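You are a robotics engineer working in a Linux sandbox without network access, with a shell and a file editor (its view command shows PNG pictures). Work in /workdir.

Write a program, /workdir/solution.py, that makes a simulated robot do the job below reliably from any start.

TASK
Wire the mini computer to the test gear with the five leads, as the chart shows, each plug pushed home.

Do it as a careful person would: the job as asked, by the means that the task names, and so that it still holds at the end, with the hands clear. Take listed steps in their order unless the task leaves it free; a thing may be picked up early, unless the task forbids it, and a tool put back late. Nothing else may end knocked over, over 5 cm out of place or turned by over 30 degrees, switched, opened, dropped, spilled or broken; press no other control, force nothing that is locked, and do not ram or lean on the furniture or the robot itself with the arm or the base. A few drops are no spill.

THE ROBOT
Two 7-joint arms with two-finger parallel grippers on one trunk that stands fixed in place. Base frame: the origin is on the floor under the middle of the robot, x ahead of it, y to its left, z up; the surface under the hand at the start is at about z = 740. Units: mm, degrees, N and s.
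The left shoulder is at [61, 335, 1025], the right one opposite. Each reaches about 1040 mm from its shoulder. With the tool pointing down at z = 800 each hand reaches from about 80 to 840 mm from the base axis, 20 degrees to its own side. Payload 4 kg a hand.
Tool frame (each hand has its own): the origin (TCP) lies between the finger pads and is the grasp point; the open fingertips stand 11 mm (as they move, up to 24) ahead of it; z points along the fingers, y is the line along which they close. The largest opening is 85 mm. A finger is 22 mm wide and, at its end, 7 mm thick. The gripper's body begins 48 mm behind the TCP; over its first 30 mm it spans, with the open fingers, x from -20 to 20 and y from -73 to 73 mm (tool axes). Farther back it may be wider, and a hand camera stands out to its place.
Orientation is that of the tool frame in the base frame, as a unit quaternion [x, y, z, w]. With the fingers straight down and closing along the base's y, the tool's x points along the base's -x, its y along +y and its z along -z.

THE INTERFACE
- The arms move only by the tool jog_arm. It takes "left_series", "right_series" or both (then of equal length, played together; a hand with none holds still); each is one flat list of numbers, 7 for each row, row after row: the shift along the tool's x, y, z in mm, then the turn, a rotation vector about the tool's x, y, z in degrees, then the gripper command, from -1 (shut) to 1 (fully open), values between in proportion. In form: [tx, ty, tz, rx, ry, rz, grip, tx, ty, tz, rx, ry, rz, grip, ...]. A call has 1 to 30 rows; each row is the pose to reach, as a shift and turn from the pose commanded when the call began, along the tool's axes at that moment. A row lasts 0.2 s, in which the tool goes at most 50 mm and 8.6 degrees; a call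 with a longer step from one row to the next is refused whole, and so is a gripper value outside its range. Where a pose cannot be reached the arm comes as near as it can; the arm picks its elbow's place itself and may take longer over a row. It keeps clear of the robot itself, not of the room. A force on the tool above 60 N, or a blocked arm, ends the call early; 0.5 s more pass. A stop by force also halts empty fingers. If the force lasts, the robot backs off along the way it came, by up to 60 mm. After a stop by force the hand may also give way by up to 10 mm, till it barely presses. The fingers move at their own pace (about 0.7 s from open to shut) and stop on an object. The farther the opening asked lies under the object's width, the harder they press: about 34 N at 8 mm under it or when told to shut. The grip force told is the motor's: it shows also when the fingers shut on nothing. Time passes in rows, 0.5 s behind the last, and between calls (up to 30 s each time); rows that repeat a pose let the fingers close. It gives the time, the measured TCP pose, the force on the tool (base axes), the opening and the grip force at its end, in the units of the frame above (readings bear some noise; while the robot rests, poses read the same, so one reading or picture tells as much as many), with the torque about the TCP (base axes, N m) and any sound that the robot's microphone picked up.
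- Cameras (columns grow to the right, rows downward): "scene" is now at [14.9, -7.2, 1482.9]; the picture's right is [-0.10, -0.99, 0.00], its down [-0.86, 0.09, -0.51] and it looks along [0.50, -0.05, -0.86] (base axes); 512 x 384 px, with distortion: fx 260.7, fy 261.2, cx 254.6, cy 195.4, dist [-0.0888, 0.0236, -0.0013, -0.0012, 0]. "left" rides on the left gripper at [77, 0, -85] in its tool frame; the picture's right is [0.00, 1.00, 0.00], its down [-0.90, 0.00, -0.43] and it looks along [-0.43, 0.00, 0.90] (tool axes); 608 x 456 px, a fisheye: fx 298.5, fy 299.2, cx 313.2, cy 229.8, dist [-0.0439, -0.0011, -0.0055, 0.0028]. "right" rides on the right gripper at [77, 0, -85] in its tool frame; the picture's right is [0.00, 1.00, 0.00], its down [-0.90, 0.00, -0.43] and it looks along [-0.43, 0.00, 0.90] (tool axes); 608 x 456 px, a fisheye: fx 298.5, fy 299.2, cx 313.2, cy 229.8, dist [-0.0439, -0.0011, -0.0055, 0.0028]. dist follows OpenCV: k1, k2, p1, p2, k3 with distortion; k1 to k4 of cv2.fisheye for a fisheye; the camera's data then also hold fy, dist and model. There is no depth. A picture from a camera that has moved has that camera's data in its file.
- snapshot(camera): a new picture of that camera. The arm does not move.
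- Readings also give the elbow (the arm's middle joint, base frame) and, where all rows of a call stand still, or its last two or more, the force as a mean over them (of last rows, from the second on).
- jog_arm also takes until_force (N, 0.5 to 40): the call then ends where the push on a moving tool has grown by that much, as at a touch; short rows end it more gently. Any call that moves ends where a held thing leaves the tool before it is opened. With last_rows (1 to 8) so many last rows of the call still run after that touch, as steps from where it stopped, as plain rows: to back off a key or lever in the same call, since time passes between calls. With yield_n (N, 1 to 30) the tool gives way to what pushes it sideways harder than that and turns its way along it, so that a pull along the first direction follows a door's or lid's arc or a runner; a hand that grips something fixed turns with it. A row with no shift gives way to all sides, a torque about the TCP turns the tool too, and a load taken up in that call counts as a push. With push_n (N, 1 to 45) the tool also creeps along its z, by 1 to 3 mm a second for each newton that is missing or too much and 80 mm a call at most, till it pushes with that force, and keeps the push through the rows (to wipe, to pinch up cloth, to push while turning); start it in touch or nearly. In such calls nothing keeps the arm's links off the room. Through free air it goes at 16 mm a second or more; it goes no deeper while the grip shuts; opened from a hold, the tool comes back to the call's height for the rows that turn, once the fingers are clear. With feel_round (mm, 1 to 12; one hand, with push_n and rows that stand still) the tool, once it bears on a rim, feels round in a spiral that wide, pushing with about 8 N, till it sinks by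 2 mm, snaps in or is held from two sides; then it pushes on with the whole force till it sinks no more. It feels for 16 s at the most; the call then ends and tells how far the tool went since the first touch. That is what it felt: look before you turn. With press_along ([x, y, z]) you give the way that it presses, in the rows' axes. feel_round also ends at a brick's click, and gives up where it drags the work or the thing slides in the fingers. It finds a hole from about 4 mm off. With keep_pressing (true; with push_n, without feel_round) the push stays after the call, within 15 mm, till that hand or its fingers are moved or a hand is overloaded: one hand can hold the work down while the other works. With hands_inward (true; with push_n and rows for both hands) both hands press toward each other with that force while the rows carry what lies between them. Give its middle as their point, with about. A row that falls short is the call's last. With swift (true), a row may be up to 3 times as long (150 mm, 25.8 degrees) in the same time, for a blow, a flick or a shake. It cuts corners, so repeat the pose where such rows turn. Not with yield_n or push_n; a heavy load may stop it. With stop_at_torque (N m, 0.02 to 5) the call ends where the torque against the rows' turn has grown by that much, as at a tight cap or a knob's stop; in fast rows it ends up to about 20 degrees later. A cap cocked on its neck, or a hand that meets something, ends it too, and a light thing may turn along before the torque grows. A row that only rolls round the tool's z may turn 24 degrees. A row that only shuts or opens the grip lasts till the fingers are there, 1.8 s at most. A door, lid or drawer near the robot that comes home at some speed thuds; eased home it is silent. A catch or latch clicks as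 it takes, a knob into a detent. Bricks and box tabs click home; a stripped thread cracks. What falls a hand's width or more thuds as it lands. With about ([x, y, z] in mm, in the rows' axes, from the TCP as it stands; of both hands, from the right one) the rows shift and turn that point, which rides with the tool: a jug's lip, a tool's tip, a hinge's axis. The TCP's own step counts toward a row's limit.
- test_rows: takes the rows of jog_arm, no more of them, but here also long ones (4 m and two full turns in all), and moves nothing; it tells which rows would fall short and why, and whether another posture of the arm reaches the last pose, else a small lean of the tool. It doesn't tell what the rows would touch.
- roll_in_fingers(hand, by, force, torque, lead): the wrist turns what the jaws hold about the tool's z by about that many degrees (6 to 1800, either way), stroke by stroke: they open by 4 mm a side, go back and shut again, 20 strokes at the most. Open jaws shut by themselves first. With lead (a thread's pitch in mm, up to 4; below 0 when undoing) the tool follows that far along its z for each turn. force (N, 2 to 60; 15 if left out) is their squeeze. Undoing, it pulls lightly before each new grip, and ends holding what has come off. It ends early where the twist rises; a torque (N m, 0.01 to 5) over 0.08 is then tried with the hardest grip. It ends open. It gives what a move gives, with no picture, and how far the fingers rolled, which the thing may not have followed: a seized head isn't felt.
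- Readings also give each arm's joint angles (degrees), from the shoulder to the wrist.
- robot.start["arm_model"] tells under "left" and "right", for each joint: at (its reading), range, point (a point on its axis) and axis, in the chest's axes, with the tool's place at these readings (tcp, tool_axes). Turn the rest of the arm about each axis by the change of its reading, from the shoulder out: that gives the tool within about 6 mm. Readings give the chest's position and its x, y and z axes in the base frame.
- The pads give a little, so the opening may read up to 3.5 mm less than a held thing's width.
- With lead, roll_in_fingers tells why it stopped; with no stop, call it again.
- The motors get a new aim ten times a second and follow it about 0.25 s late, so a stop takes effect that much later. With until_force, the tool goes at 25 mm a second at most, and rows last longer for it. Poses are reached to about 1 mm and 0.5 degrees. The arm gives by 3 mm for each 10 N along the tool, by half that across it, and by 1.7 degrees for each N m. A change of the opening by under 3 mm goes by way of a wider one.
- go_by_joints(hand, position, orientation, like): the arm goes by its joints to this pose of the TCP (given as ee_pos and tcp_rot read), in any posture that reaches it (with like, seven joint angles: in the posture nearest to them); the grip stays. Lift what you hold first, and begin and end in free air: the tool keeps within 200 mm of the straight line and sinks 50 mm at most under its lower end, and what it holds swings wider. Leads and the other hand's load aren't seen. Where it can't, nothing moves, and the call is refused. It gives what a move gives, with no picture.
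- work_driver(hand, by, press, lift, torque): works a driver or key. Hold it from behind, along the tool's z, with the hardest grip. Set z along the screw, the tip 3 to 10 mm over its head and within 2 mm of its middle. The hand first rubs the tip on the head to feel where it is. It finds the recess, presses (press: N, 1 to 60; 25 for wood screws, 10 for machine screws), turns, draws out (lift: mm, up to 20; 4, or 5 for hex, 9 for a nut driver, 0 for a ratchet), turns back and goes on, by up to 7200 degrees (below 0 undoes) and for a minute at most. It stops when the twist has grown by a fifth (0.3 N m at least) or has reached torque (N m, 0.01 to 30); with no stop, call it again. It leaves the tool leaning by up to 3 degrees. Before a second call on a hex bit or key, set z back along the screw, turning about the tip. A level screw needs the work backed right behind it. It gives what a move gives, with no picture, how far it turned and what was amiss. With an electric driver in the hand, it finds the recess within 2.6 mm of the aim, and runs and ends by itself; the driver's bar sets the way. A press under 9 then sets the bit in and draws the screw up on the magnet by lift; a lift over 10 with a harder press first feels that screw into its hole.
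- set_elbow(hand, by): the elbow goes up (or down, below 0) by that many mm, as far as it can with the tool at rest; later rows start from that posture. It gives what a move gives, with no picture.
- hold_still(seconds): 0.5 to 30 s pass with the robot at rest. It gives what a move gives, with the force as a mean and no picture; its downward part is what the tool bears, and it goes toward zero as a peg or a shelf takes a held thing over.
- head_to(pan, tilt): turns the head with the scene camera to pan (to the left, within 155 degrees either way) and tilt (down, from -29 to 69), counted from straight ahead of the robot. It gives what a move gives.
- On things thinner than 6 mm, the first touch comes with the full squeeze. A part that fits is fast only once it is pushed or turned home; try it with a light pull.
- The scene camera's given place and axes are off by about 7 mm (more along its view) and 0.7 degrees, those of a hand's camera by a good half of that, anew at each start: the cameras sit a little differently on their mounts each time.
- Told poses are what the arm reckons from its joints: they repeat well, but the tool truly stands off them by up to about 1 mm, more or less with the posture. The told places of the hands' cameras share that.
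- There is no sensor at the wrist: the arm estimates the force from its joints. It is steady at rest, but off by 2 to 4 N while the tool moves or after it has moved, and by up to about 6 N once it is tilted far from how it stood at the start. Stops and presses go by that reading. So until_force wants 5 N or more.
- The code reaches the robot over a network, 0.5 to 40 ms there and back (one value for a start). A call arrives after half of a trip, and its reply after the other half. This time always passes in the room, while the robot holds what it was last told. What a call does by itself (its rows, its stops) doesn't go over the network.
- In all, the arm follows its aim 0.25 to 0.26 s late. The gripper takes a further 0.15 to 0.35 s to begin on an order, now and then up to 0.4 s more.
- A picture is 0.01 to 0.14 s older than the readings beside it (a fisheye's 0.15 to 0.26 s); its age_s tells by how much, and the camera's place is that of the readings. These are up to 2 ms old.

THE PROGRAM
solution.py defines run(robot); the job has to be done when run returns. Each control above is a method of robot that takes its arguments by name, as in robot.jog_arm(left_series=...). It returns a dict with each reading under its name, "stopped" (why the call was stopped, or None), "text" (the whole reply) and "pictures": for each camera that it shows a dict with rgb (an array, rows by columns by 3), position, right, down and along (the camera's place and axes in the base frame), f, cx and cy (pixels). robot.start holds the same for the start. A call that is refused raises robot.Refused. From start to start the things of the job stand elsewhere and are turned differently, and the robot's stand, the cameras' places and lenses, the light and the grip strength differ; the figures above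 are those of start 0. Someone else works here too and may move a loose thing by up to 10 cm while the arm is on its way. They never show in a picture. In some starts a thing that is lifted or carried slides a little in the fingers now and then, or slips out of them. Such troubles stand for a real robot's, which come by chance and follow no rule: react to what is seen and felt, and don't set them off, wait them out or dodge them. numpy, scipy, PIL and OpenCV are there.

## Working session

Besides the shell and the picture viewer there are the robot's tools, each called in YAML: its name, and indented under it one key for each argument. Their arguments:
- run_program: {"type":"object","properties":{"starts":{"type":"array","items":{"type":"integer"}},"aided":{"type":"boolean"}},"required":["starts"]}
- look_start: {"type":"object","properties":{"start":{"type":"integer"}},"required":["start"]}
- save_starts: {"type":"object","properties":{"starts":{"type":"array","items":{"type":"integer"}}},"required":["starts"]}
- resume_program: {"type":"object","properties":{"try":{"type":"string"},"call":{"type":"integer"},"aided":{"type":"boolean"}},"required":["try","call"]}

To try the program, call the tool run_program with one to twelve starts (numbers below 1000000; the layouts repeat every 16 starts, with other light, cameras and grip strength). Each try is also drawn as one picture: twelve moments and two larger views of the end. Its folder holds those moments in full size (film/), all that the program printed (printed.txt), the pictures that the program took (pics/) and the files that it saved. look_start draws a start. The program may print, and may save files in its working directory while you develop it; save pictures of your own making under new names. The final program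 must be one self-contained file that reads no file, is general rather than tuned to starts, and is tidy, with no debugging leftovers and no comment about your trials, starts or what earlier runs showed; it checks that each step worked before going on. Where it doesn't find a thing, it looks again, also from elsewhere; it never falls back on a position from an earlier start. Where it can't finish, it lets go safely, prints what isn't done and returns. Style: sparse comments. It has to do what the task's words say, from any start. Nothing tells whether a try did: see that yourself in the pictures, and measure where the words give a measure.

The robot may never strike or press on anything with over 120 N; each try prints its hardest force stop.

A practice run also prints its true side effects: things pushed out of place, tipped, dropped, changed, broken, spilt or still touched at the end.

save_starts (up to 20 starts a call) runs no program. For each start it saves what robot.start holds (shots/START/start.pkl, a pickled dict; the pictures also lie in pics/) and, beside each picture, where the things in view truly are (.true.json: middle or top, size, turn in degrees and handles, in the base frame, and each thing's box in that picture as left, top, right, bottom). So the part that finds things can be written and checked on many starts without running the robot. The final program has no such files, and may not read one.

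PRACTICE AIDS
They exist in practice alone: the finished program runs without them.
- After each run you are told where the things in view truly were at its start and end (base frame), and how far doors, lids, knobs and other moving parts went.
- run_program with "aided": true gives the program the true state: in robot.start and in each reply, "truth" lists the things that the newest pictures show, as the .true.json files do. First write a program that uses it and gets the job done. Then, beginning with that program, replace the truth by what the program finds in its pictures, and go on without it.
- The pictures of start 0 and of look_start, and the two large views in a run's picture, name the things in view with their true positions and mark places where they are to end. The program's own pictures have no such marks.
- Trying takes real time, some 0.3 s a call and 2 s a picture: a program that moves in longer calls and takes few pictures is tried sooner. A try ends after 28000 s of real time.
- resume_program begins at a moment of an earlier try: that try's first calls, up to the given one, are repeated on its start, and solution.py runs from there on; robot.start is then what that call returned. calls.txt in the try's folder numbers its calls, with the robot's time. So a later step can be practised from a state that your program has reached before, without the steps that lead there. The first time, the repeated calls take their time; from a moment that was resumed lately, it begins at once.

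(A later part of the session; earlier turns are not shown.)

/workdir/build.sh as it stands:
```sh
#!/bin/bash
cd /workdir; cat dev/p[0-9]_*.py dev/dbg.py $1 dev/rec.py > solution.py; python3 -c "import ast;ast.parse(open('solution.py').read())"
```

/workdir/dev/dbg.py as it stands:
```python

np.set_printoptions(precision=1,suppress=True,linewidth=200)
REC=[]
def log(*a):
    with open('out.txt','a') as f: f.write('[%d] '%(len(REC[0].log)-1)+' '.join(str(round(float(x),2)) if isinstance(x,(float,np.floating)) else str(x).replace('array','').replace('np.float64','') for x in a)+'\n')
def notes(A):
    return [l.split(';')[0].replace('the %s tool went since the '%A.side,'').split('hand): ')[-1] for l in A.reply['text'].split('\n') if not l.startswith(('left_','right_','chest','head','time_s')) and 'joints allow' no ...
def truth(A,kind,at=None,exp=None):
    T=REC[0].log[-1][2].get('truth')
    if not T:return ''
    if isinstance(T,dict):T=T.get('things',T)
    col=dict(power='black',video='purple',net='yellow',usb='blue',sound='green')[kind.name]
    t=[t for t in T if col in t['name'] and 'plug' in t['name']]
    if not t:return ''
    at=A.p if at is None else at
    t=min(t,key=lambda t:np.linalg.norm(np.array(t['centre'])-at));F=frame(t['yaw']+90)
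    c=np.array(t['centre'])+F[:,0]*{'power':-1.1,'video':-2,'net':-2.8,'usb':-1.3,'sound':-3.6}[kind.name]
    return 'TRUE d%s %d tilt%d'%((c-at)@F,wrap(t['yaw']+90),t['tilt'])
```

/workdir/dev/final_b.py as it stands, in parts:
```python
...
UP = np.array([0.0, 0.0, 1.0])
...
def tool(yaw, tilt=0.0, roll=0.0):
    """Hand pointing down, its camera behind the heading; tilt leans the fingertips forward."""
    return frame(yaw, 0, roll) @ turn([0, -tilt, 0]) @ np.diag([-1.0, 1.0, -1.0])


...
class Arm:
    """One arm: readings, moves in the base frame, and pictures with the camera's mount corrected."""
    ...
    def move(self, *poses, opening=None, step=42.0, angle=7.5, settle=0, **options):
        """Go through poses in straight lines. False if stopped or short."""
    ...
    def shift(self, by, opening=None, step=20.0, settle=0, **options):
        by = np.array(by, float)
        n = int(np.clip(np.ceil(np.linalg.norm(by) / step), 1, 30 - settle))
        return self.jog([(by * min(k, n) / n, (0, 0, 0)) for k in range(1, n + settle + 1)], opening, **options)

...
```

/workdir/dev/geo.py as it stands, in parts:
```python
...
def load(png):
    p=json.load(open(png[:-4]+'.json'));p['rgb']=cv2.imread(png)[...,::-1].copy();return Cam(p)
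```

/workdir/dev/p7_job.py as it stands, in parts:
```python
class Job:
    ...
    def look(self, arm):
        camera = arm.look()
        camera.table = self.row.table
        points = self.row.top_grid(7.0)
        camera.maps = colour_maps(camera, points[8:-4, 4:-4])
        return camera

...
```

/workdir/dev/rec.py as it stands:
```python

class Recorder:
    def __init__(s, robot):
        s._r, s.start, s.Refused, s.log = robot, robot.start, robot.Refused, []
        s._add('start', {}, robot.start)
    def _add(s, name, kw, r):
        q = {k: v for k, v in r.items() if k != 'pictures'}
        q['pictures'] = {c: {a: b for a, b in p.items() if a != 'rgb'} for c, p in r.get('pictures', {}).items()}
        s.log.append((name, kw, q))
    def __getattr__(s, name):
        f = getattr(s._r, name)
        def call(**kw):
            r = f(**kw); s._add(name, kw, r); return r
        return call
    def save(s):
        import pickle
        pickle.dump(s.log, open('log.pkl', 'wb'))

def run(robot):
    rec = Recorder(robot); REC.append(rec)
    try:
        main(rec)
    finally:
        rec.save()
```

```bash
cd /workdir; cat dev/p1_core.py; cat dev/p6_plan.py
```

```text
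"""Wire the mini computer to the test gear with five leads."""
from itertools import combinations, permutations, product

import cv2
import numpy as np
from scipy import ndimage
from scipy.optimize import least_squares
from scipy.spatial.transform import Rotation

TABLE = 740.0
UP = np.array([0.0, 0.0, 1.0])

# Nominal place and axes of a hand camera in the tool frame.
MOUNT = np.array([77.0, 0.0, -85.0]), np.array([[0, -0.90283, -0.43], [1, 0, 0], [0, -0.43, 0.90283]])


def turn(vector):
    return Rotation.from_rotvec(vector, degrees=True).as_matrix()


def turn_between(a, b):
    """Rotation vector (degrees, in a's axes) that takes frame a to frame b."""
    return Rotation.from_matrix(a.T @ b).as_rotvec(degrees=True)


def frame(yaw, pitch=0.0, roll=0.0):
    """Axes of a plug: x to its nose, z up; pitch lifts the nose."""
    return turn([0, 0, yaw]) @ turn([0, -pitch, 0]) @ turn([roll, 0, 0])


def tool(yaw, tilt=0.0, roll=0.0):
    """Hand pointing down, its camera behind the heading; tilt leans the fingertips forward."""
    return frame(yaw, 0, roll) @ turn([0, -tilt, 0]) @ np.diag([-1.0, 1.0, -1.0])


def angles(R):
    """Yaw, tilt and roll of a hand."""
    yaw, roll, tilt = Rotation.from_matrix(R @ np.diag([-1.0, 1.0, -1.0])).as_euler('ZXY', degrees=True)
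    return np.array([yaw, -tilt, roll])


def wrap(angle):
    return (angle + 180.0) % 360.0 - 180.0


def heading(v):
    return float(np.degrees(np.arctan2(v[1], v[0])))


def unit(v):
    return v / (np.linalg.norm(v, axis=-1, keepdims=True) + 1e-12)


def grid(corner, down, right, height, width, step):
    """Points of a flat raster in space."""
    rows, columns = np.mgrid[:int(height / step) + 1, :int(width / step) + 1] * step
    return np.array(corner, float) + rows[..., None] * np.array(down, float) + columns[..., None] * np.array(right, float)


def finger_reach(opening):
    """How far the fingertips stand ahead of the TCP."""
    return np.sqrt(57.15 ** 2 - (opening / 2 - 5.5) ** 2) - 32.0


class Camera:
    def __init__(self, picture):
        self.rgb = picture['rgb']
        self.pos = np.array(picture['position'], float)
        u, _, vt = np.linalg.svd(np.array([picture['right'], picture['down'], picture['along']], float).T)
        self.R = u @ vt
        self.f = np.array([picture['f'], picture.get('fy', picture['f'])])
        self.c = np.array([picture['cx'], picture['cy']])
        self.k = np.array(picture['dist'], float)
        self.fisheye = picture['model'] == 'fisheye'

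    def pixels(self, q):
        """Pixels of points given in the camera's own axes."""
        k = self.k
        if self.fisheye:
            r = np.hypot(q[..., 0], q[..., 1]) + 1e-9
            t = np.minimum(np.arctan2(r, q[..., 2]), 1.5)
            s = t * t
            return q[..., :2] * (t * (1 + s * (k[0] + s * (k[1] + s * (k[2] + s * k[3])))) / r)[..., None] * self.f + self.c
        z = np.maximum(q[..., 2], 1.0)
        x, y = q[..., 0] / z, q[..., 1] / z
        s = x * x + y * y
        g = 1 + s * (k[0] + s * (k[1] + s * k[4]))
        return np.stack([x * g + 2 * k[2] * x * y + k[3] * (s + 2 * x * x),
                         y * g + k[2] * (s + 2 * y * y) + 2 * k[3] * x * y], -1) * self.f + self.c

    def project(self, points):
        return self.pixels((np.asarray(points, float) - self.pos) @ self.R)

    def shows(self, points):
        """Which points are inside a hand camera's picture and not behind the fingers."""
        q = (np.asarray(points, float) - self.pos) @ self.R
        px = self.pixels(q)
        inside = ((px > 3) & (px < np.array(self.rgb.shape[1::-1]) - 4)).all(-1) & (q[..., 2] > 0.55 * np.linalg.norm(q, axis=-1))
        p, R = self.hand
        eye, ray = (self.pos - p) @ R, q @ (self.R.T @ R)
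        at = eye + ray * ((eye[0] - 11) / np.maximum(-ray[..., :1], 1e-3))
        side = np.abs(at[..., 1]) - self.opening / 2
        return inside & ((at[..., 2] > finger_reach(self.opening) + 2 - 0.7 * np.maximum(side - 20, 0)) | ((side < 1) & (at[..., 2] > -12)))

    def on_table(self, points):
        """Which points have the free table behind them."""
        ray = np.asarray(points, float) - self.pos
        return self.table(self.pos + ray * ((TABLE - self.pos[2]) / ray[..., 2:]))

    def sample(self, points, image=None):
        """Picture values at a 2-D grid of points in space."""
        px = self.project(points).astype(np.float32)
        image = self.rgb if image is None else image
        return cv2.remap(image, px[..., 0], px[..., 1], cv2.INTER_LINEAR)


def hand_shape(opening):
    """Points on the outside of fingers, wrist and camera (tool frame)."""
    w, tip = opening / 2, finger_reach(opening)
    knuckle = 64 + 0.21 * w
    zs, ys = np.array([(-78, 45), (-66, knuckle), (-46, knuckle), (tip - 50, min(w + 36, knuckle)), (tip - 37, min(w + 31, knuckle)),
                       (tip - 33, w + 14), (tip - 15, w + 13.5), (tip, w + 8)]).T
    z = np.unique(np.r_[zs, np.arange(-78, tip, 6.0)])
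    points = [np.c_[x * np.where(z < -40, 20, 11), y * np.interp(z, zs, ys), z] for x in (-1, 1) for y in (-1, 0, 1)]
    a = np.radians(np.arange(0, 360, 20))
    rings = (-78, 39), (-87, 48), (-87, 56), (-97, 56), (-106, 56), (-122, 42), (-140, 48), (-180, 50)
    points += [np.c_[r * np.cos(a), r * np.sin(a), np.full(len(a), z)] for z, r in rings]
    points.append([(x, y, z) for x in (60, 80, 100) for y in (-24, 0, 24) for z in (-70, -90, -112)])
    return np.concatenate(points)


def clearance(row, poses, opening, spare=None):
    """Least distance of a hand at these poses from the gear, the chart and the plugs that are in."""
    solids = [(0, lo - 4, 0, 200, hi + 4, top + 1) for lo, hi, top in BOXES] + [(100, -460, 0, 400, 440, 268)]
    for socket in row.sockets:
        if socket.plugged and socket is not spare:
            y, half = row.local(socket.p)[1], socket.kind.width / 2
            solids += [(-socket.kind.length - 2, y - half, 0, 0, y + half, SOCKET_HEIGHT + 7), (-46, y - 3, 0, 0, y + 3, SOCKET_HEIGHT + 2)]
    solids, shape = np.array(solids, float), hand_shape(opening)
    points = row.local(np.concatenate([p + shape @ R.T for p, R in poses]))
    points = points[points[:, 0] > -100, None]
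    gaps = np.maximum(np.maximum(solids[:, :3] - points, points - solids[:, 3:]), 0)
    return np.linalg.norm(gaps, axis=-1).min(initial=35.0)


def pinch_pose(point, yaw, lean, width, opening):
    """Hand pose that pinches a thing at a point, with the fingertips just off the table."""
    R = tool(yaw, *lean)
    past = (point[2] - TABLE - 0.5 - 9.5 * abs(R[2, 0]) - (opening / 2 + 3) * abs(R[2, 1])) / -R[2, 2]
    return point + R[:, 2] * (min(past, 7) - finger_reach(width)), R


def full_depth(R):
    """How much lower than that the hand goes for a round thing, which slips from a shallow pinch."""
    return 0.8 + 4.5 * abs(R[2, 1])


def wrist_side(yaw):
    return 1 if -105 < wrap(yaw - 80) < 115 else -1


def raised(pose, z):
    return np.r_[pose[0][:2], z], pose[1]


class Way:
    """How one arm takes a plug from the table to a socket."""

    LEANS = [(tilt, roll) for roll in (0, 7, -7, 13, -13) for tilt in (10, 15, 4, 19) if tilt + abs(roll) < 29]

    def __init__(self, row, arm, plug, socket, lean, gap, entry=0):
        self.row, self.arm, self.plug, self.socket, self.lean, self.entry = row, arm, plug, socket, lean, entry
        self.opening, self.turning = plug.kind.width + 2 * gap, wrist_side(plug.yaw)
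        lean = lean[0] + max(plug.pitch, -18) * (0.6 if plug.pitch < 0 else 1), lean[1]
        self.grasp = p, R = pinch_pose(plug.at([plug.kind.grip, 0, 0]), plug.yaw, lean, plug.kind.width, self.opening)
        self.landing = self.along(entry)
        if plug.kind.round:
            self.grasp = p - full_depth(R) * UP, R
        self.hold(plug, *self.grasp)

    def along(self, distance):
        return self.grasp[0] + distance * frame(self.plug.yaw)[:, 0], self.grasp[1]

    def hold(self, plug, p, R):
        """Note how the plug sits in the hand; the jaws centre and square it."""
        axis = R.T @ plug.R[:, 0]
        self.held_p = (R.T @ (plug.p - p)) * [1, 0, 1]
        self.held_R = tool(0, np.degrees(np.arctan2(axis[2], -axis[0]))).T

    def held(self, p, R):
        return Plug(self.plug.kind, p + R @ self.held_p, R @ self.held_R)

    def facing(self, gap, rise=0.0):
        """Hand pose with the plug's nose that far in front of the socket."""
        R = self.row.R @ self.held_R.T
        return self.socket.p - self.row.R @ (self.plug.kind.tip + [gap, 0, -rise]) - R @ self.held_p, R

    def carry(self, start):
        """Poses from the table to just above and before the socket, or None."""
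        end = self.facing(18, rise=14)
        for z, back in ((820, 85), (830, 130), (870, 110), (940, 110)):
            def drawn_back(pose):
                return raised((pose[0] - self.row.R[:, 0] * max(0, self.row.local(pose[0])[0] + back), pose[1]), z)
            poses = [raised(start, z), drawn_back(start), drawn_back(end), raised(end, z), end]
            steps = between(poses, self.turning, 30, 15)
            if self.arm.reaches(steps) and clearance(self.row, steps, self.plug.kind.width) > 3:
                return poses
        return None

    def fits_socket(self, margin=2.0):
        home = self.facing(-self.plug.kind.nose)
        return self.arm.reaches([home, raised(home, 940)]) and clearance(self.row, [home], self.plug.kind.width, self.socket) > margin

    def possible(self):
        shallow = self.plug.kind.round and self.lean[0] + abs(self.lean[1]) > 22
        return (not shallow and self.arm.reaches([self.grasp, self.landing, raised(self.landing, 940)])
                and clearance(self.row, [self.grasp, self.landing], self.opening) > 3
                and self.fits_socket() and self.carry(self.grasp) is not None)


def seated_plug(row, socket):
    return Plug(socket.kind, socket.p - row.R[:, 0] * (socket.kind.length / 2 + 0.5), row.R)


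def blank(image, camera, plug, margin, strand=None):
    """Wipe a plug, and its cable if given, out of a camera's map."""
    scale = camera.f[0] / np.linalg.norm(plug.p - camera.pos)
    hull = cv2.convexHull(np.round(camera.project(plug.at(plug.kind.solid))).astype(np.int32))
    cv2.fillConvexPoly(image, hull, 0)
    cv2.polylines(image, [hull], True, 0, round(2 * margin * scale) + 2)
    if strand is not None:
        cv2.polylines(image, [np.round(camera.project(strand)).astype(np.int32)], False, 0, round((4 + 2 * margin) * scale) + 1)
    return image


def two_views(cameras, images, points):
    """Image values at a grid of points from the nearest camera that shows them, and from the next; NaN if there is none."""
    far = np.array([np.linalg.norm(points - c.pos, axis=-1) + 1000 * ~c.shows(points) for c in cameras])
    order = np.argsort(far, 0)
    values = [np.where(far < 1000, [c.sample(points, image) for c, image in zip(cameras, group)], np.nan) for group in images]
    return [np.take_along_axis(v, order, 0)[k] for k, v in enumerate(values)]


def crowding(row, cameras, points, plug, strand):
    """Which points of the table have something over them, other than this plug and its cable."""
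    crowded = np.zeros(points.shape[:2], bool)
    for kind in KINDS:
        sharp = [blank(c.maps[kind].copy(), c, plug, 2, strand if kind in (plug.kind, POWER) else None) for c in cameras]
        layers = [points + 3 * UP]
        sockets = [s.p for s in row.sockets if s.kind is kind and s.plugged]
        if sockets:
            # A cable sags from its socket to the table, so two views have to agree on where it is.
            near = np.min([np.linalg.norm((points - p)[..., :2], axis=-1) for p in sockets], 0)
            sag = np.interp(near, [55, 210], [SOCKET_HEIGHT - 3, 0])[..., None]
            layers += [layers[0] + share * sag * UP for share in (0.35, 0.6, 0.8, 1.0)]
        wide = [cv2.dilate(c.maps[kind], np.ones((9, 9))) for c in cameras] if sockets else [np.ones_like(sharp[0])] * len(cameras)
        for layer in layers:
            first, second = two_views(cameras, (sharp, wide), layer)
            backed = kind is not POWER or min(cameras, key=lambda c: np.linalg.norm(c.pos - plug.p)).on_table(layer)
            crowded |= (first > 0.5) & ~(second < 0.4) & backed
    return crowded & row.table(points)


def burden(camera, plug, kinds):
    """The share of a plug's length on which a cable of one of these kinds lies."""
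    kind, share = plug.kind, 0.0
    for other in kinds:
        side = kind.width / 2 + (-2 if other is POWER else 1)
        points = plug.at(grid([-kind.length / 2, side, kind.height / 2 + 1], [1, 0, 0], [0, -1, 0], kind.length, 2 * side, 1.0))
        if other is not kind:
            share = max(share, np.mean((camera.sample(points, camera.maps[other]) > 0.55).sum(1) > 1))
    return share


class Room:
    """What lies round a plug, and where the fingers can come down to slide onto it."""

    def __init__(self, row, cameras, plug):
        kind = plug.kind
        local = grid([kind.grip - 46, kind.width / 2 + 14, -kind.height / 2], [1, 0, 0], [0, -1, 0], 92, kind.width + 28, 1.0)
        crowded = crowding(row, cameras, lying(kind, plug.p, plug.yaw).at(local), plug, plug.at([kind.tail, kind.tail - [22, 0, 0]]))
        thick = cv2.morphologyEx(crowded.astype(np.uint8), cv2.MORPH_OPEN, np.ones((8, 6))) > 0
        x, beside = local[..., 0] - kind.grip, np.abs(local[..., 1]) - kind.width / 2
        self.tip, self.entries = kind.tip[0] - kind.grip, []
        self.crossed = x[crowded & (beside < 9) & (x < self.tip)]
        for entry in (0, 8, -8, 16, -16, 24, -24, 32, -32):
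            for gap in (4.5, 3.0):
                lanes = (beside < gap + 8) & (beside > -2)
                swept = lanes & (x > min(0, entry) - 12) & (x < max(0, entry) + 12)
                landing = lanes & (np.abs(x - entry) < 12.5)
                if (crowded & landing).sum() < 10 and (crowded & swept).sum() < 170 and (thick & swept).sum() < 10:
                    self.entries.append((gap, entry))
        # A stretch of its own lead that hangs along over the plug shows only ahead of the nose.
        ahead = plug.at(grid(kind.tip + [3, 7, 0], [1, 0, 0], [0, -1, 0], 12, 14, 1.0))
        own = (cameras[0].sample(ahead, cameras[0].maps[kind]) > 0.55) & cameras[0].shows(ahead) & cameras[0].on_table(ahead)
        hung_over = any(s.plugged for s in row.sockets if s.kind is kind) and np.mean(own.sum(1) > 1) > 0.7
        self.entries = [] if hung_over or burden(cameras[0], plug, KINDS) > 0.5 else self.entries[:5]

    def way_out(self, entry):
        """How far to draw the plug back from under a cable that crosses it ahead of where the fingers land."""
        ahead = self.crossed[self.crossed > entry]
        return self.tip - np.percentile(ahead, 15) + 15 if len(ahead) > 10 else 0.0


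class Survey:
    """The table as a set of pictures from above shows it."""

    STEP = 1.5

    def __init__(self, row, cameras):
        self.row, self.cameras, self.grid = row, cameras, row.top_grid(self.STEP)
        self.seated, self.loose, self.tops = {}, {}, {}
        for socket in row.sockets:
            if socket.plugged:
                plug = seated_plug(row, socket)
                self.seated[socket] = plug.fit(self.nearest(plug)[:1], (4, 3, 0.3, 0.3, 0.3, 1))
        for socket in self.seated:
            for camera in cameras:
                for kind in (socket.kind, POWER):
                    blank(camera.maps[kind], camera, seated_plug(row, socket), 3)
        for kind in KINDS:
            missing = sum(s.kind is kind and not s.plugged for s in row.sockets)
            self.loose[kind] = find_plugs(kind, cameras, self.grid)[:missing] if missing else []
        for plug in self.plugs():
            plug.strand, plug.room = follow(plug, self.nearest(plug), 46)[0], Room(row, self.nearest(plug), plug)

    def plugs(self):
        return [plug for kind in KINDS for plug in self.loose[kind]]

    def done(self, kind):
        return all(s.plugged for s in self.row.sockets if s.kind is kind)

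    def nearest(self, plug):
        return sorted(self.cameras, key=lambda c: np.linalg.norm(c.pos - plug.p) + 1000 * (not c.shows(plug.p[None])[0]))[:2]

    def top(self, kind):
        """A lead's map as seen from above."""
        if kind not in self.tops:
            points = self.grid + 2 * UP
            seen = np.nan_to_num(two_views(self.cameras, [[c.maps[kind] for c in self.cameras]], points)[0]) * self.row.table(points)
            if kind is POWER:
                # The shadows under other leads look black too.
                seen *= cv2.dilate(np.max([self.top(other) for other in KINDS[1:]], 0), np.ones((7, 7))) < 0.3
            if self.done(kind):
                seen *= sum(np.linalg.norm(points - s.p, axis=-1) for s in self.row.sockets if s.kind is kind) < LEAD_LENGTH + 70
            self.tops[kind] = seen
        return self.tops[kind]

    def encloses(self, kind, point):
        """Whether a point lies inside the loop of a finished lead."""
        a = np.radians(np.arange(0, 360, 12))
        rays = point + np.arange(0, 400, 1.5)[:, None] * np.c_[np.cos(a), np.sin(a), 0 * a][:, None]
        x, y, _ = np.moveaxis(self.row.local(rays), -1, 0)
        ends = [self.row.local(s.p)[1] for s in self.row.sockets if s.kind is kind]
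        walled = (self.read(self.top(kind), rays) > 0.4) | ((np.abs(x + 20) < 20) & (y > min(ends) - 15) & (y < max(ends) + 15))
        return walled.any(1).mean() > 0.82

    def touches(self, kind, points, reach):
        """Whether a lead shows within that many mm of these points."""
        return self.read(cv2.dilate(self.top(kind), np.ones((2 * round(reach / self.STEP) + 1,) * 2)), points).max() > 0.5

    def crossings(self, plug, socket):
        """The finished leads that a plug has to be carried over."""
        def spans(kind):
            return np.prod([self.row.local(s.p)[1] - self.row.local(socket.p)[1] for s in self.row.sockets if s.kind is kind]) < 0
        return {kind for kind in KINDS if self.done(kind) and self.encloses(kind, plug.p) != spans(kind)}

    def read(self, image, points):
        """Values of a map on the top grid at points."""
        cells = (self.row.local(self.grid[0, 0]) - self.row.local(points))[..., :2] / self.STEP
        return ndimage.map_coordinates(image, np.moveaxis(cells, -1, 0), order=1, mode='nearest')


def hanging_strands(row, kind):
    """About where the two halves of a lead will hang once both its plugs are in."""
    ys = [np.mean(s.places) if s.p is None else row.local(s.p)[1] for s in row.sockets if s.kind is kind]
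    depth, t = 40 + np.sqrt(200 ** 2 - np.ptp(ys) ** 2 / 4), np.linspace(0, 1, 45)
    return [row.at(np.c_[-depth * t, np.interp(t, [0.3, 0.6, 1], y + (np.mean(ys) - y) * np.array([0, 0.35, 1])), 0 * t]) for y in ys]


def distance(a, b):
    """Least distance, seen from above, between two sets of points."""
    return np.linalg.norm(np.atleast_2d(a)[:, None, :2] - np.atleast_2d(b)[None, :, :2], axis=-1).min()


def course(plug):
    """Points from a plug's nose along its cable."""
    return np.r_[plug.at([[x, 0, 0] for x in np.arange(plug.kind.tip[0], plug.kind.tail[0], -5)]), plug.strand]


def hindrance(row, first, plug, socket):
    """How much a finished lead of the kind first would be in the way of taking a plug to its socket."""
    cables, way = hanging_strands(row, first), np.linspace(plug.p, socket.p, 80)
    close = np.interp(row.local(plug.p)[0], [-150, -90], [0, 1])
    crossing = [cable for cable in cables if distance(cable, course(plug)[:-8]) < 7]
    hooks = sum(distance(cable, way) < 7 for cable in crossing)
    covered = np.interp(min(distance(cable, plug.p) for cable in cables), [18, 45], [1.5, 0])
    hemmed = np.interp(min(distance(cable[:10], plug.p) for cable in cables), [45, 80], [2, 0])
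    return covered + hemmed + hooks * (1 + 1.5 * close) + len(crossing) * close


def on_top(view, plug, other):
    """Above 0 where a plug and its cable lie over another's, below 0 where they lie under them."""
    points = np.array([p for p in course(plug) if distance(p, course(other)) < 4]).reshape(-1, 3)
    return float(np.sum(view.read(view.top(plug.kind) - view.top(other.kind), points))) if len(points) else 0.0


def paired(row, plugs, sockets):
    """Plugs with the sockets that they reach without a twist in the lead."""
    if len(plugs) == 2:
        left = np.cross(UP, sum(plug.strand[20] - plug.strand[34] for plug in plugs))
        plugs = sorted(plugs, key=lambda plug: plug.strand[28:35].mean(0) @ left)
    return list(zip(plugs, sorted(sockets, key=lambda s: row.local(s.p)[1])))


class Pull:
    """Moving a lead by its cable: the places (point, heading) that the pinch goes through, and the plugs afterwards."""

    def __init__(self, worth, places, lift, plugs=()):
        self.worth, self.places, self.lift, self.plugs = worth, places, lift, plugs

    def poses(self, row, arm):
        """Side for the wrist and hand poses, or None if there is no room."""
        yaws = np.array([yaw for _, yaw in self.places])
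        for turning in sorted((1, -1), key=lambda t: t != arm.turning):
            for lean in ((0, 0), (12, 0), (-12, 0), (0, 9), (0, -9), (24, 0), (-24, 0), (12, 9), (12, -9)):
                for start in sorted((wrap(yaws[0]), wrap(yaws[0] + 180)), key=lambda a: abs(wrap(a - 60 * turning))):
                    wanted = turning * (wrap(start - 90 * turning) + 90 * turning + yaws - yaws[0])
                    within = np.clip(wanted, -24, 194)
                    if within[0] != wanted[0] or np.abs(within - wanted).max() > 30:
                        continue
                    low = [pinch_pose(p, turning * yaw, lean, 4, 14) for (p, _), yaw in zip(self.places, within)]
                    z = low[0][0][2]
                    poses = [low[0], *(raised(pose, z + self.lift) for pose in low), raised(low[-1], z + 4)]
                    if (clearance(row, low[:1], 14) > 3 and arm.reaches(poses + [raised(low[0], 940), raised(low[-1], 940)])
                            and clearance(row, between(poses, turning, 20, 10), 14) > 3):
                        return turning, poses
        return None


def pulls(view, plug, twin):
    """Ways to move a plug by its cable. The crease keeps its place on the cable, so one half of a lead
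    swings about it; a lead with a loose twin can also be drawn by the crease, both plugs trailing."""
    row, kind, strand = view.row, plug.kind, plug.strand
    free = ndimage.distance_transform_edt(~crowding(row, view.cameras, view.grid, plug, strand)) * view.STEP
    margin = ndimage.distance_transform_edt(row.table(view.grid)) * view.STEP
    own, pivot = cv2.dilate(view.top(kind), np.ones((3, 3))), strand[38]
    others = [course(other)[:7] for other in view.plugs() if other is not plug]
    fixed = np.concatenate([np.full((1, 3), 1e4)] + [c for k in KINDS if view.done(k) for c in hanging_strands(row, k)])

    def openness(after):
        body = after.at([[x, 0, 0] for x in (kind.grip - 12, kind.grip, kind.grip + 12, kind.tip[0])])
        edge = view.read(margin, body).min()
        return min(view.read(free, body).min() - kind.width / 2, 20) + 0.2 * min(edge, 60) - 100 * (edge < 14)

    options = []
    for k in range(2, 45, 2):
        p, yaw = strand[k], heading(strand[k - 2] - strand[k + 2])
        spare = min(view.read(free, p + grid([-12, 10, 0], [1, 0, 0], [0, -1, 0], 24, 20, 2.0) @ frame(yaw).T).min(), 6)
        if view.read(own, strand[k - 1:k + 2]).min() < 0.35 or spare < 1:
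            continue
        for angle in (10, -10, 16, -16, 23, -23, 31, -31, 40, -40, 50, -50, 62, -62) if k < 28 else ():
            arc = np.array([pivot + (p - pivot) @ frame(angle * t).T for t in np.linspace(0, 1, 9)])
            ahead = heading(arc[-1] - pivot)
            after = lying(kind, arc[-1] + (5 * k - kind.tail[0]) * frame(ahead)[:, 0], ahead)
            swept = np.linspace(plug.p, after.p, 12)[3:]
            worth = (openness(after) + spare - 0.6 * k - 0.1 * abs(angle) - 6 * (view.read(free, arc[2:]).min() < 8)
                     - 15 * sum(distance(swept, other) < kind.width for other in others) - 20 * (distance(after.p, plug.p) < 28))
            turned = wrap(ahead - yaw)
            options.append(Pull(worth, [(p, yaw), (arc[4], yaw + turned / 2), (arc[-1], yaw + turned)], 16 + 1.5 * k, [after]))
        if twin is None or k < 30:
            continue
        middle = (plug.at(kind.tail) + twin.at(kind.tail)) / 2 * [1, 1, 0] + p[2] * UP
        course_now = heading(middle - strand[42])
        for course_then in row.yaw + np.sign(wrap(course_now - row.yaw)) * np.array([20, 35, 50, 62, 75, 88]):
            for back in (30, 60, 90, 120, 160):
                angle, ahead = wrap(course_then - course_now), frame(course_then)[:, 0]
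                places = [(middle + (p - middle) @ frame(angle * t).T - s * back * ahead, yaw + angle * t)
                          for t, s in ((0, 0), (0.5, 0.15), (0.9, 0.5), (1, 1))]
                after = [lying(kind, q.at(kind.tail) - (back + kind.tail[0]) * ahead, course_then) for q in (plug, twin)]
                track = np.concatenate([np.linspace(a[0], b[0], 12) for a, b in zip(places, places[1:])])
                worth = (min(map(openness, after)) + spare - 0.3 * abs(k - 42) - 0.03 * back - 0.05 * abs(angle)
                         - 25 * (distance(track, fixed) < 12)
                         - 100 * (view.read(margin, np.array([places[-1][0], middle - (back + 200) * ahead])).min() < 12))
                options.append(Pull(worth, places, 45, after))
    return options


def cable_offset(camera, kind, spot, axes):
    """How far to the left of a spot a cable runs, about along the x of these axes; None if none does."""
    points = spot + grid([-7, -26, 0], [1, 0, 0], [0, 1, 0], 14, 52, 0.5) @ axes.T
    across, shown = np.linspace(-26, 26, points.shape[1]), camera.shows(points) & camera.table(points)
    strip = (camera.sample(points, camera.maps[kind]) * shown).sum(0) / np.maximum(shown.sum(0), 10)
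    strip = ndimage.gaussian_filter1d(strip, 3) * (1 - np.abs(across) / 60)
    return across[np.argmax(strip)] if strip.max() > 0.27 else None


def stretches(view, kind):
    """Points on a lead, its heading there, and whether other leads leave room for the fingers."""
    others = cv2.dilate(np.max([view.top(k) for k in KINDS if k is not kind], 0), np.ones((19, 19))) > 0.5
    smooth = cv2.GaussianBlur(view.top(kind), (0, 0), 1.2)
    slope = cv2.Sobel(smooth, -1, 0, 1) + 1j * cv2.Sobel(smooth, -1, 1, 0)
    grain = ndimage.gaussian_filter(slope ** 2, 3)
    ridge = (smooth > 0.35) & (smooth > 0.9 * cv2.dilate(smooth, np.ones((3, 3))))
    ridge &= np.abs(grain) > 0.6 * ndimage.gaussian_filter(np.abs(slope) ** 2, 3)
    return [(view.grid[cell] + 2 * UP, view.row.yaw + np.degrees(np.angle(grain[cell])) / 2 + 90, not others[cell])
            for cell in map(tuple, np.argwhere(ridge)[::5])]


def drags(view, kind):
    """Ways to draw any free stretch of a lead toward the middle of the table."""
    anchors = [s.p for s in view.row.sockets if s.kind is kind and s.plugged]
    options = []
    for (p, yaw, free), side in product(stretches(view, kind), (-60, 60)):
        near_plug = any(distance(p, plug.strand[:24]) < 8 for plug in view.loose[kind])
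        x, y, _ = view.row.local(p)
        end = view.row.at([np.clip(-160, x - 80, x + 80), np.clip(y + side, -380, 360), 2])
        if free and all(170 * (not near_plug) < distance(p, a) < LEAD_LENGTH - 60 and distance(end, a) < max(200, distance(p, a))
                        for a in anchors):
            options.append(Pull(-20.0 if near_plug else -30.0, [(p, yaw), (end, yaw)], 40))
    return options


def swings(view, kind, covered):
    """Ways to lay a finished lead's loop aside, so that it is off the plugs of the covered lead."""
    row = view.row
    anchors = sorted((s.p - 40 * row.R[:, 0] for s in row.sockets if s.kind is kind), key=lambda p: row.local(p)[1])
    spots = [spot for spot in stretches(view, kind) if max(distance(spot[0], a) for a in anchors) < 240]
    tip = min((p for p, _, _ in spots), key=lambda p: row.local(p)[0], default=None)
    options = []
    for (p, yaw, free), angle in product(spots, (-42, -34, -26, -18, 18, 26, 34, 42)):
        if free and distance(p, tip) < 70 and row.local(p)[0] < -125:
            pivot = anchors[angle > 0] * [1, 1, 0] + p[2] * UP
            places = [(pivot + (p - pivot) @ frame(angle * t).T, yaw + 0.6 * angle * t) for t in (0, 0.5, 1)]
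            corners = [*anchors, places[-1][0], pivot + (tip - pivot) @ frame(0.7 * angle).T]
            loop = cv2.convexHull(np.array(corners, np.float32)[:, :2].copy())
            gaps = np.array([[-cv2.pointPolygonTest(loop, tuple(q[:2]), True) for q in course(plug)[:36:2]] for plug in view.plugs()])
            if gaps[[plug.kind is covered for plug in view.plugs()], :5].min() > 8:
                worth = min(gaps[:, :5].min(), 45) - (gaps < 0).sum() - 0.2 * distance(p, tip) - 0.1 * abs(angle)
                options.append(Pull(worth, places, 35))
    return options
```

```bash
cd /workdir/dev; python3 - <<'E'
import pickle,numpy as np
from scipy.spatial.transform import Rotation as Ro
L=pickle.load(open('/workdir/runs/034_start436/log.pkl','rb'))
def ang(q):
    R=Ro.from_quat(q).as_matrix()
    y,r,t=Ro.from_matrix(R@np.diag([-1.,1,-1])).as_euler('ZXY',degrees=True);return np.round([y,-t,r]).astype(int).tolist()
for i in range(488,524):
    n,kw,r=L[i]
    if n=='snapshot':print(i,'snap');continue
    side='L' if 'left_series' in kw else 'R'
    f=lambda v:np.round(v).astype(int).tolist()
    print(i,side,'L',f(r['left_ee_pos']),ang(r['left_tcp_rot']),f(r['left_elbow']),f(r['left_wrist_force']),'R',f(r['right_ee_pos']),ang(r['right_tcp_rot']),f(r['right_elbow']),f(r['right_wrist_force']),(r['stopped'] or '')[:40])
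E
sed -n '/^\[4[89][0-9]\]\|^\[5[012][0-9]\]/p' ../runs/034_start436/out.txt | cut -c1-220
```

```text
488 snap
489 R L [377, 309, 959] [0, 0, 0] [249, 595, 1292] [1, 0, 0] R [377, -350, 959] [0, 0, 0] [209, -615, 1296] [-2, -2, 2] 
490 snap
491 L L [376, 89, 960] [0, 0, 0] [352, 398, 1320] [-1, -1, 0] R [377, -351, 959] [0, 0, 0] [210, -615, 1296] [-2, -2, 2] 
492 snap
493 L L [377, 309, 960] [0, 0, 0] [247, 595, 1293] [1, -2, 0] R [377, -350, 959] [0, 0, 0] [210, -615, 1296] [-3, -2, 2] 
494 snap
495 R L [377, 309, 960] [0, 0, 0] [248, 594, 1293] [1, -1, 1] R [389, -491, 960] [0, 0, 0] [139, -680, 1245] [-2, -2, 2] 
496 L L [380, 309, 1061] [0, 0, 0] [222, 576, 1325] [0, -1, 0] R [390, -490, 960] [0, 0, 0] [138, -679, 1247] [-1, -1, 0] 
497 L L [422, 329, 1100] [0, 10, 0] [199, 584, 1331] [0, -1, 0] R [390, -490, 960] [0, 0, 0] [138, -679, 1247] [-1, -2, -1] 
498 R L [420, 330, 1100] [0, 10, 0] [171, 569, 1353] [0, -1, 0] R [390, -490, 960] [0, 0, 0] [138, -679, 1247] [-1, -1, 0] 
499 L L [322, -184, 828] [50, 12, -9] [292, 76, 1267] [0, -2, -1] R [390, -491, 960] [0, 0, 0] [138, -679, 1247] [-2, -2, 0] 
500 snap
501 L L [317, -184, 827] [50, 12, -9] [291, 74, 1266] [-1, -1, 0] R [390, -491, 960] [0, 0, 0] [138, -679, 1247] [-2, -1, 0] 
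502 L L [318, -183, 783] [50, 12, -9] [298, 61, 1244] [-1, -1, 0] R [390, -491, 960] [0, 0, 0] [138, -679, 1247] [-2, -1, 0] 
503 L L [322, -183, 769] [50, 12, -9] [301, 58, 1237] [-1, -1, -1] R [390, -491, 960] [0, 0, 0] [138, -679, 1247] [-2, -1, 0] 
504 L L [323, -182, 768] [50, 12, -9] [301, 58, 1237] [-1, 0, -1] R [390, -491, 960] [0, 0, 0] [138, -679, 1247] [-2, -1, 0] 
505 L L [323, -182, 768] [50, 12, -9] [301, 58, 1237] [0, 0, -1] R [390, -491, 960] [0, 0, 0] [138, -679, 1247] [-2, -1, 0] 
506 L L [426, -153, 773] [34, 12, -9] [356, 119, 1237] [1, -1, 3] R [390, -491, 960] [0, 0, 0] [138, -679, 1247] [0, -2, -1] 
507 L L [425, -153, 772] [34, 12, -9] [356, 119, 1236] [-1, 0, 0] R [390, -491, 960] [0, 0, 0] [138, -679, 1247] [0, -2, -1] 
508 L L [425, -153, 772] [34, 12, -9] [356, 119, 1236] [-1, 0, 0] R [390, -491, 960] [0, 0, 0] [138, -679, 1247] [0, -2, -1] 
509 L L [426, -154, 823] [35, 12, -9] [349, 132, 1258] [0, -2, -1] R [390, -491, 960] [0, 0, 0] [138, -679, 1247] [0, -2, -1] 
510 L L [395, -101, 900] [12, 2, -14] [358, 262, 1313] [5, -30, -14] R [390, -491, 959] [0, 0, 0] [139, -678, 1247] [-1, -2, 1] stopped in row 6 (left hand): the arm wa
511 snap
512 L L [392, -101, 900] [11, 1, -15] [359, 271, 1315] [4, -26, -17] R [390, -492, 959] [0, 0, 0] [138, -678, 1248] [-2, -2, 0] stopped in row 3 (left hand): the force 
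513 snap
514 L L [395, -106, 916] [13, 1, -12] [354, 253, 1316] [6, -26, -21] R [390, -492, 959] [0, 0, 0] [138, -678, 1248] [-2, -4, 0] stopped in row 3 (left hand): the force 
515 R L [400, -63, 916] [13, 1, -14] [352, 301, 1326] [3, 34, -5] R [377, -144, 957] [-1, 1, 1] [318, -451, 1335] [-4, -36, 6] 
516 snap
517 L L [397, -21, 954] [9, 1, -12] [335, 339, 1343] [2, 1, -2] R [376, -122, 971] [0, 2, 5] [313, -454, 1338] [-3, 1, 3] stopped in row 6 (right hand): the force
518 R L [396, -23, 954] [9, 1, -12] [335, 337, 1343] [1, -1, 0] R [379, -332, 961] [1, 1, 4] [213, -621, 1288] [0, -3, 0] 
519 snap
520 L L [390, 287, 959] [0, 0, 0] [217, 538, 1356] [-1, -1, 1] R [380, -332, 961] [1, 1, 4] [212, -621, 1288] [-1, -1, 2] 
521 R L [390, 287, 959] [0, 0, 0] [218, 536, 1356] [1, 0, 0] R [458, -20, 847] [0, 10, -1] [408, -312, 1261] [-1, -2, 0] 
522 R L [390, 286, 959] [0, 0, 0] [218, 536, 1356] [0, 0, 0] R [455, -21, 847] [0, 10, 0] [406, -314, 1264] [0, -2, 0] 
523 R L [390, 287, 959] [0, 0, 0] [218, 536, 1356] [1, -1, -1] R [454, -20, 814] [0, 10, 0] [415, -307, 1250] [-2, -3, 0] 
[482]  pinched 2.3 [-2.1 -2.2  0.9]
[483]  drawn True {} 2.3 [-2.6 -2.3  0.4] []
[494] sockets [[481.3, 55.1], [481.3, 17.1], [481.3, -20.9], [481.3, -58.9], [481.3, -96.9], [481.3, 293.6], [481.3, 175.7], [481.3, -170.1], [481.3, -296.3], [481.3, -392.5]]
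[494] survey t 773.2 usb(295 -186 129 0.79 []) usb(272 -199 119 0.74 [(3.0, -8)])
[494]  seated power(-0.2 1.0 0.80) video(0.8 0.4 0.79) net(-0.2 1.3 0.61) sound(-0.8 0.4 0.85) power(0.3 -0.7 0.66) video(2.4 -1.2 0.85) net(0.3 1.6 0.64) sound(0.2 0.3 0.97)
[494]  order ['usb'] 0
[494]  ways [(79, 'computer USB', [272.0, -199.0]), (114, 'backup drive USB', [272.0, -199.0])]
[494] PULL sound left SWING 33.81 35 [ 328. -181.] [ 432. -153.] []
[500]  cable 1.0
[505]  pinched 3.2 [-0.5 -0.2 -1.2]
[506]  drawn True {'until_force': 8} 3.2 [ 1.2 -0.9  2.8] []
[519] sockets [[481.3, 55.1], [481.3, 17.1], [481.3, -20.9], [481.3, -58.9], [481.3, -96.9], [481.3, 293.6], [481.3, 175.7], [481.3, -170.1], [481.3, -296.3], [481.3, -392.5]]
[519] survey t 819.3 usb(264 -202 119 0.80 [(4.5, 32)]) usb(295 -194 134 0.66 [])
[519]  seated power(2.2 2.4 0.82) video(4.0 3.0 0.77) net(0.0 0.0 0.00) sound(-5.3 -5.4 0.97) power(3.8 5.3 0.78) video(5.6 4.3 0.90) net(-5.2 -1.1 0.64) sound(-1.8 0.4 0.97)
[526] TOUCH computer NET 14.8 True
[527]  push 18 0 [9.2 0.3 0.5] [-17.1  -6.2   4.7] ['stops so far: 4, the hardest at 80 N']
```

```bash
cd /workdir/dev; cat pv.py; ls ../runs/034_start436/pics | sed -n '1,3p'; grep -n "^ *\(49[4-9]\|5[0-2][0-9]\)" ../runs/034_start436/calls.txt | cut -c1-100 | head -8; python3 pv.py 034_start436:500,034_start436:511,034_start436:513,034_start436:516,034_start436:519 2>&1 | tail -3
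```

```text
from lib import *
ims=[]
for arg in sys.argv[1:]:
  name,calls=arg.split(':');r=Run(name)
  for call in map(int,calls.split(',')):
    i=r.snaps(call,1)[0];im=cv2.imread(r.files[i]);cv2.putText(im,'%s %d'%(name,i),(2,14),0,.5,(0,0,255),1);ims.append(im)
mont(ims,min(3,len(ims)),'/workdir/view/b.png')
000_left.json
000_left.png
000_right.json
494:494 773.2 s snapshot
495:495 776.2 s jog_arm
496:496 777.5 s jog_arm
497:497 778.4 s jog_arm
498:498 790.6 s go_by_joints
499:499 794.5 s jog_arm
500:500 794.5 s snapshot
501:501 795.3 s jog_arm
    name,calls=arg.split(':');r=Run(name)
    ^^^^^^^^^^
ValueError: too many values to unpack (expected 2)
```

```bash
cd /workdir/dev; python3 pv.py 034_start436:500,511,513,516,519 2>&1 | tail -3
```

```text
(no output)
```

View /workdir/view/b.png

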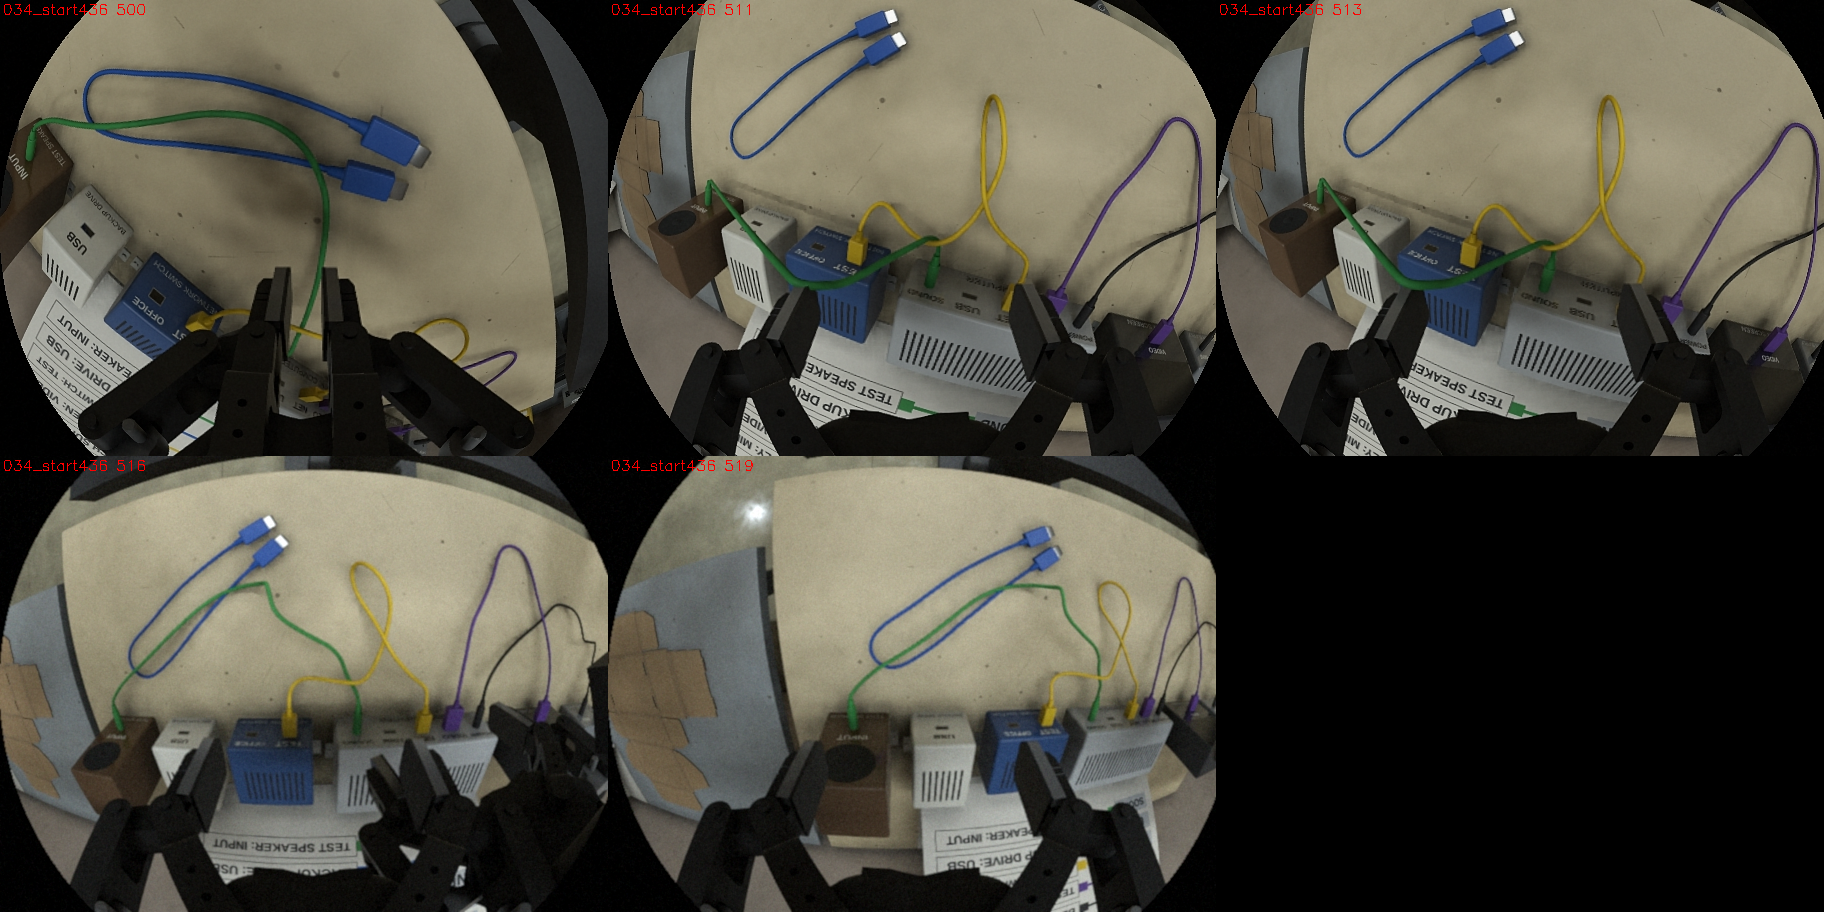

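```bash
cd /workdir; cat dev/x_wedge2.py | head -40; cat dev/x_side.py | head -30
```

```text
_work = Job.work
def work(self):
    for s in self.row.sockets:
        s.plugged = s.kind is not VIDEO
        s.p = self.row.at([0, s.places[0], SOCKET_HEIGHT])
    self.swings[POWER] = 2
    self.press_all_home = lambda: None
    _work(self)
Job.work = work
def find_row(self):
    self.row.origin = np.array([482.0, -20, TABLE])
    return True
Job.find_row = find_row
_main = main
def main(robot):
    pics = {side: robot.snapshot(camera=side)['pictures'][side] for side in ('left', 'right')}
    robot.start = dict(robot.start, pictures=pics)
    _main(robot)
_way_out = Room.way_out
N = [0]
def way_out(self, entry):
    N[0] += 1
    return _way_out(self, entry) * (N[0] > 1)
Room.way_out = way_out

def _work(self):
    self.find_sockets()
    for s in self.row.sockets: s.plugged = s.kind is POWER
    for k in range(5):
        view = self.survey()
        way = self.ready_way(view, NET, choosy=False)
        if way:
            self.plug_in(way, view)
        if not self.open_sockets(NET): break
Job.work = _work
_main = main
def main(robot):
    pics = {side: robot.snapshot(camera=side)['pictures'][side] for side in ('left', 'right')}
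    robot.start = dict(robot.start, pictures=pics)
    _main(robot)
```

```bash
cd /workdir; cat > dev/x_hook.py <<'E'

def main(robot):
    pics = {side: robot.snapshot(camera=side)['pictures'][side] for side in ('left', 'right')}
    robot.start = dict(robot.start, pictures=pics)
    L, R = Arm(robot, 'left'), Arm(robot, 'right')
    L.opening = 18; R.turning = 1
    R.move((np.array([330., -420, 860]), tool(80, 40)))
    R.look(); L.look()
    for k in range(4):
        L.shift(35 * UP)
        log(L.p, L.force, notes(L))
        R.look(); L.look()
E
./build.sh dev/x_hook.py
```

```text
(no output)
```

resume_program:
  try: "034_start436"
  call: 509

```text
start 436: the program ran to its end; ended at 818 s after 17 calls; force stops 0; side effects: none; picture: runs/035_start436/film.png
truly, at the start (base frame, mm): black power lead middle [443.0, 109.0, 744.0]; black power plug middle [423.0, 220.0, 745.0], turned 24.0 degrees; black power plug middle [463.0, 238.0, 745.0], turned 24.0 degrees; purple video lead middle [330.0, -13.0, 742.0]; purple video plug middle [249.0, 86.0, 745.0], turned 29.0 degrees; purple video plug middle [288.0, 108.0, 745.0], turned 29.0 degrees; yellow network lead middle [459.0, -123.0, 751.0]; yellow network plug middle [403.0, -20.0, 746.0], turned 36.0 degrees; yellow network plug middle [439.0, 7.0, 746.0], turned 38.0 degrees; blue data lead middle [366.0, -284.0, 742.0]; blue data plug middle [278.0, -191.0, 744.0], turned 34.0 degrees; blue data plug middle [314.0, -167.0, 744.0], turned 34.0 degrees; green sound lead middle [452.0, -221.0, 746.0]; green sound plug middle [431.0, -110.0, 745.0], turned 27.0 degrees; green sound plug middle [449.0, -88.0, 747.0], turned 25.0 degrees; wiring chart middle [690.0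, -105.0, 873.0], turned -90.0 degrees
truly, at the end (base frame, mm): black power lead middle [374.0, 196.0, 762.0]; black power plug middle [469.0, 293.0, 778.0], turned -90.0 degrees; black power plug middle [469.0, 56.0, 778.0], turned -90.0 degrees; purple video lead middle [348.0, 96.0, 760.0]; purple video plug middle [468.0, 175.0, 778.0], turned -90.0 degrees; purple video plug middle [468.0, 18.0, 779.0], turned -90.0 degrees; yellow network lead middle [374.0, -79.0, 767.0]; yellow network plug middle [473.0, -20.0, 778.0], turned -90.0 degrees; yellow network plug middle [473.0, -169.0, 777.0], turned -88.0 degrees; blue data lead middle [358.0, -292.0, 742.0]; blue data plug middle [271.0, -198.0, 744.0], turned 29.0 degrees; blue data plug middle [295.0, -185.0, 744.0], turned 40.0 degrees; green sound lead middle [384.0, -232.0, 768.0]; green sound plug middle [472.0, -96.0, 778.0], turned -90.0 degrees; green sound plug middle [473.0, -392.0, 778.0], turned -90.0 degrees; brown mailer left inner wall middle [445.0, -638.0, 741.0], turned to 0.0 degrees (shut 90.0, open 0.0)
truly, parts that move: brown mailer left inner wall turns from 90 (shut) to 0 (open) degrees: 0 at the start, 0 to 0 on the way, 0 at the end; brown mailer left front ear turns from 90 (shut) to 0 (open) degrees: -0 at the start, -0 to -0 on the way, -0 at the end
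```

```bash
cd /workdir; cat runs/035_start436/out.txt; ls runs/035_start436/pics/*.png | tail -14; python3 - <<'E'
import cv2,glob,numpy as np
fs=sorted(glob.glob('/workdir/runs/035_start436/pics/*.png'))[-10:]
ims=[cv2.imread(f) for f in fs]
ims=ims[0::2][:4]+ims[1::2][:4]
im=np.vstack([np.hstack(ims[:4]),np.hstack(ims[4:])])
cv2.imwrite('/workdir/view/b.png',cv2.resize(im,None,fx=.8,fy=.8))
E
```

```text
[6] [ 425.  -153.1  856.8] [ 0.6 -1.6  0.6] []
[9] [ 425.4 -153.4  892.5] [ 0.1 -1.5 -0.3] []
[12] [ 424.4 -153.1  927.6] [ 0.8 -0.7 -1. ] []
[15] [ 424.8 -152.9  961.7] [ 1.8 -0.9  0.1] []
runs/035_start436/pics/562_left.png
runs/035_start436/pics/563_right.png
runs/035_start436/pics/565_right.png
runs/035_start436/pics/566_left.png
runs/035_start436/pics/568_right.png
runs/035_start436/pics/569_left.png
runs/035_start436/pics/571_right.png
runs/035_start436/pics/572_left.png
runs/035_start436/pics/574_right.png
runs/035_start436/pics/575_left.png
runs/035_start436/pics/577_right.png
runs/035_start436/pics/578_left.png
```

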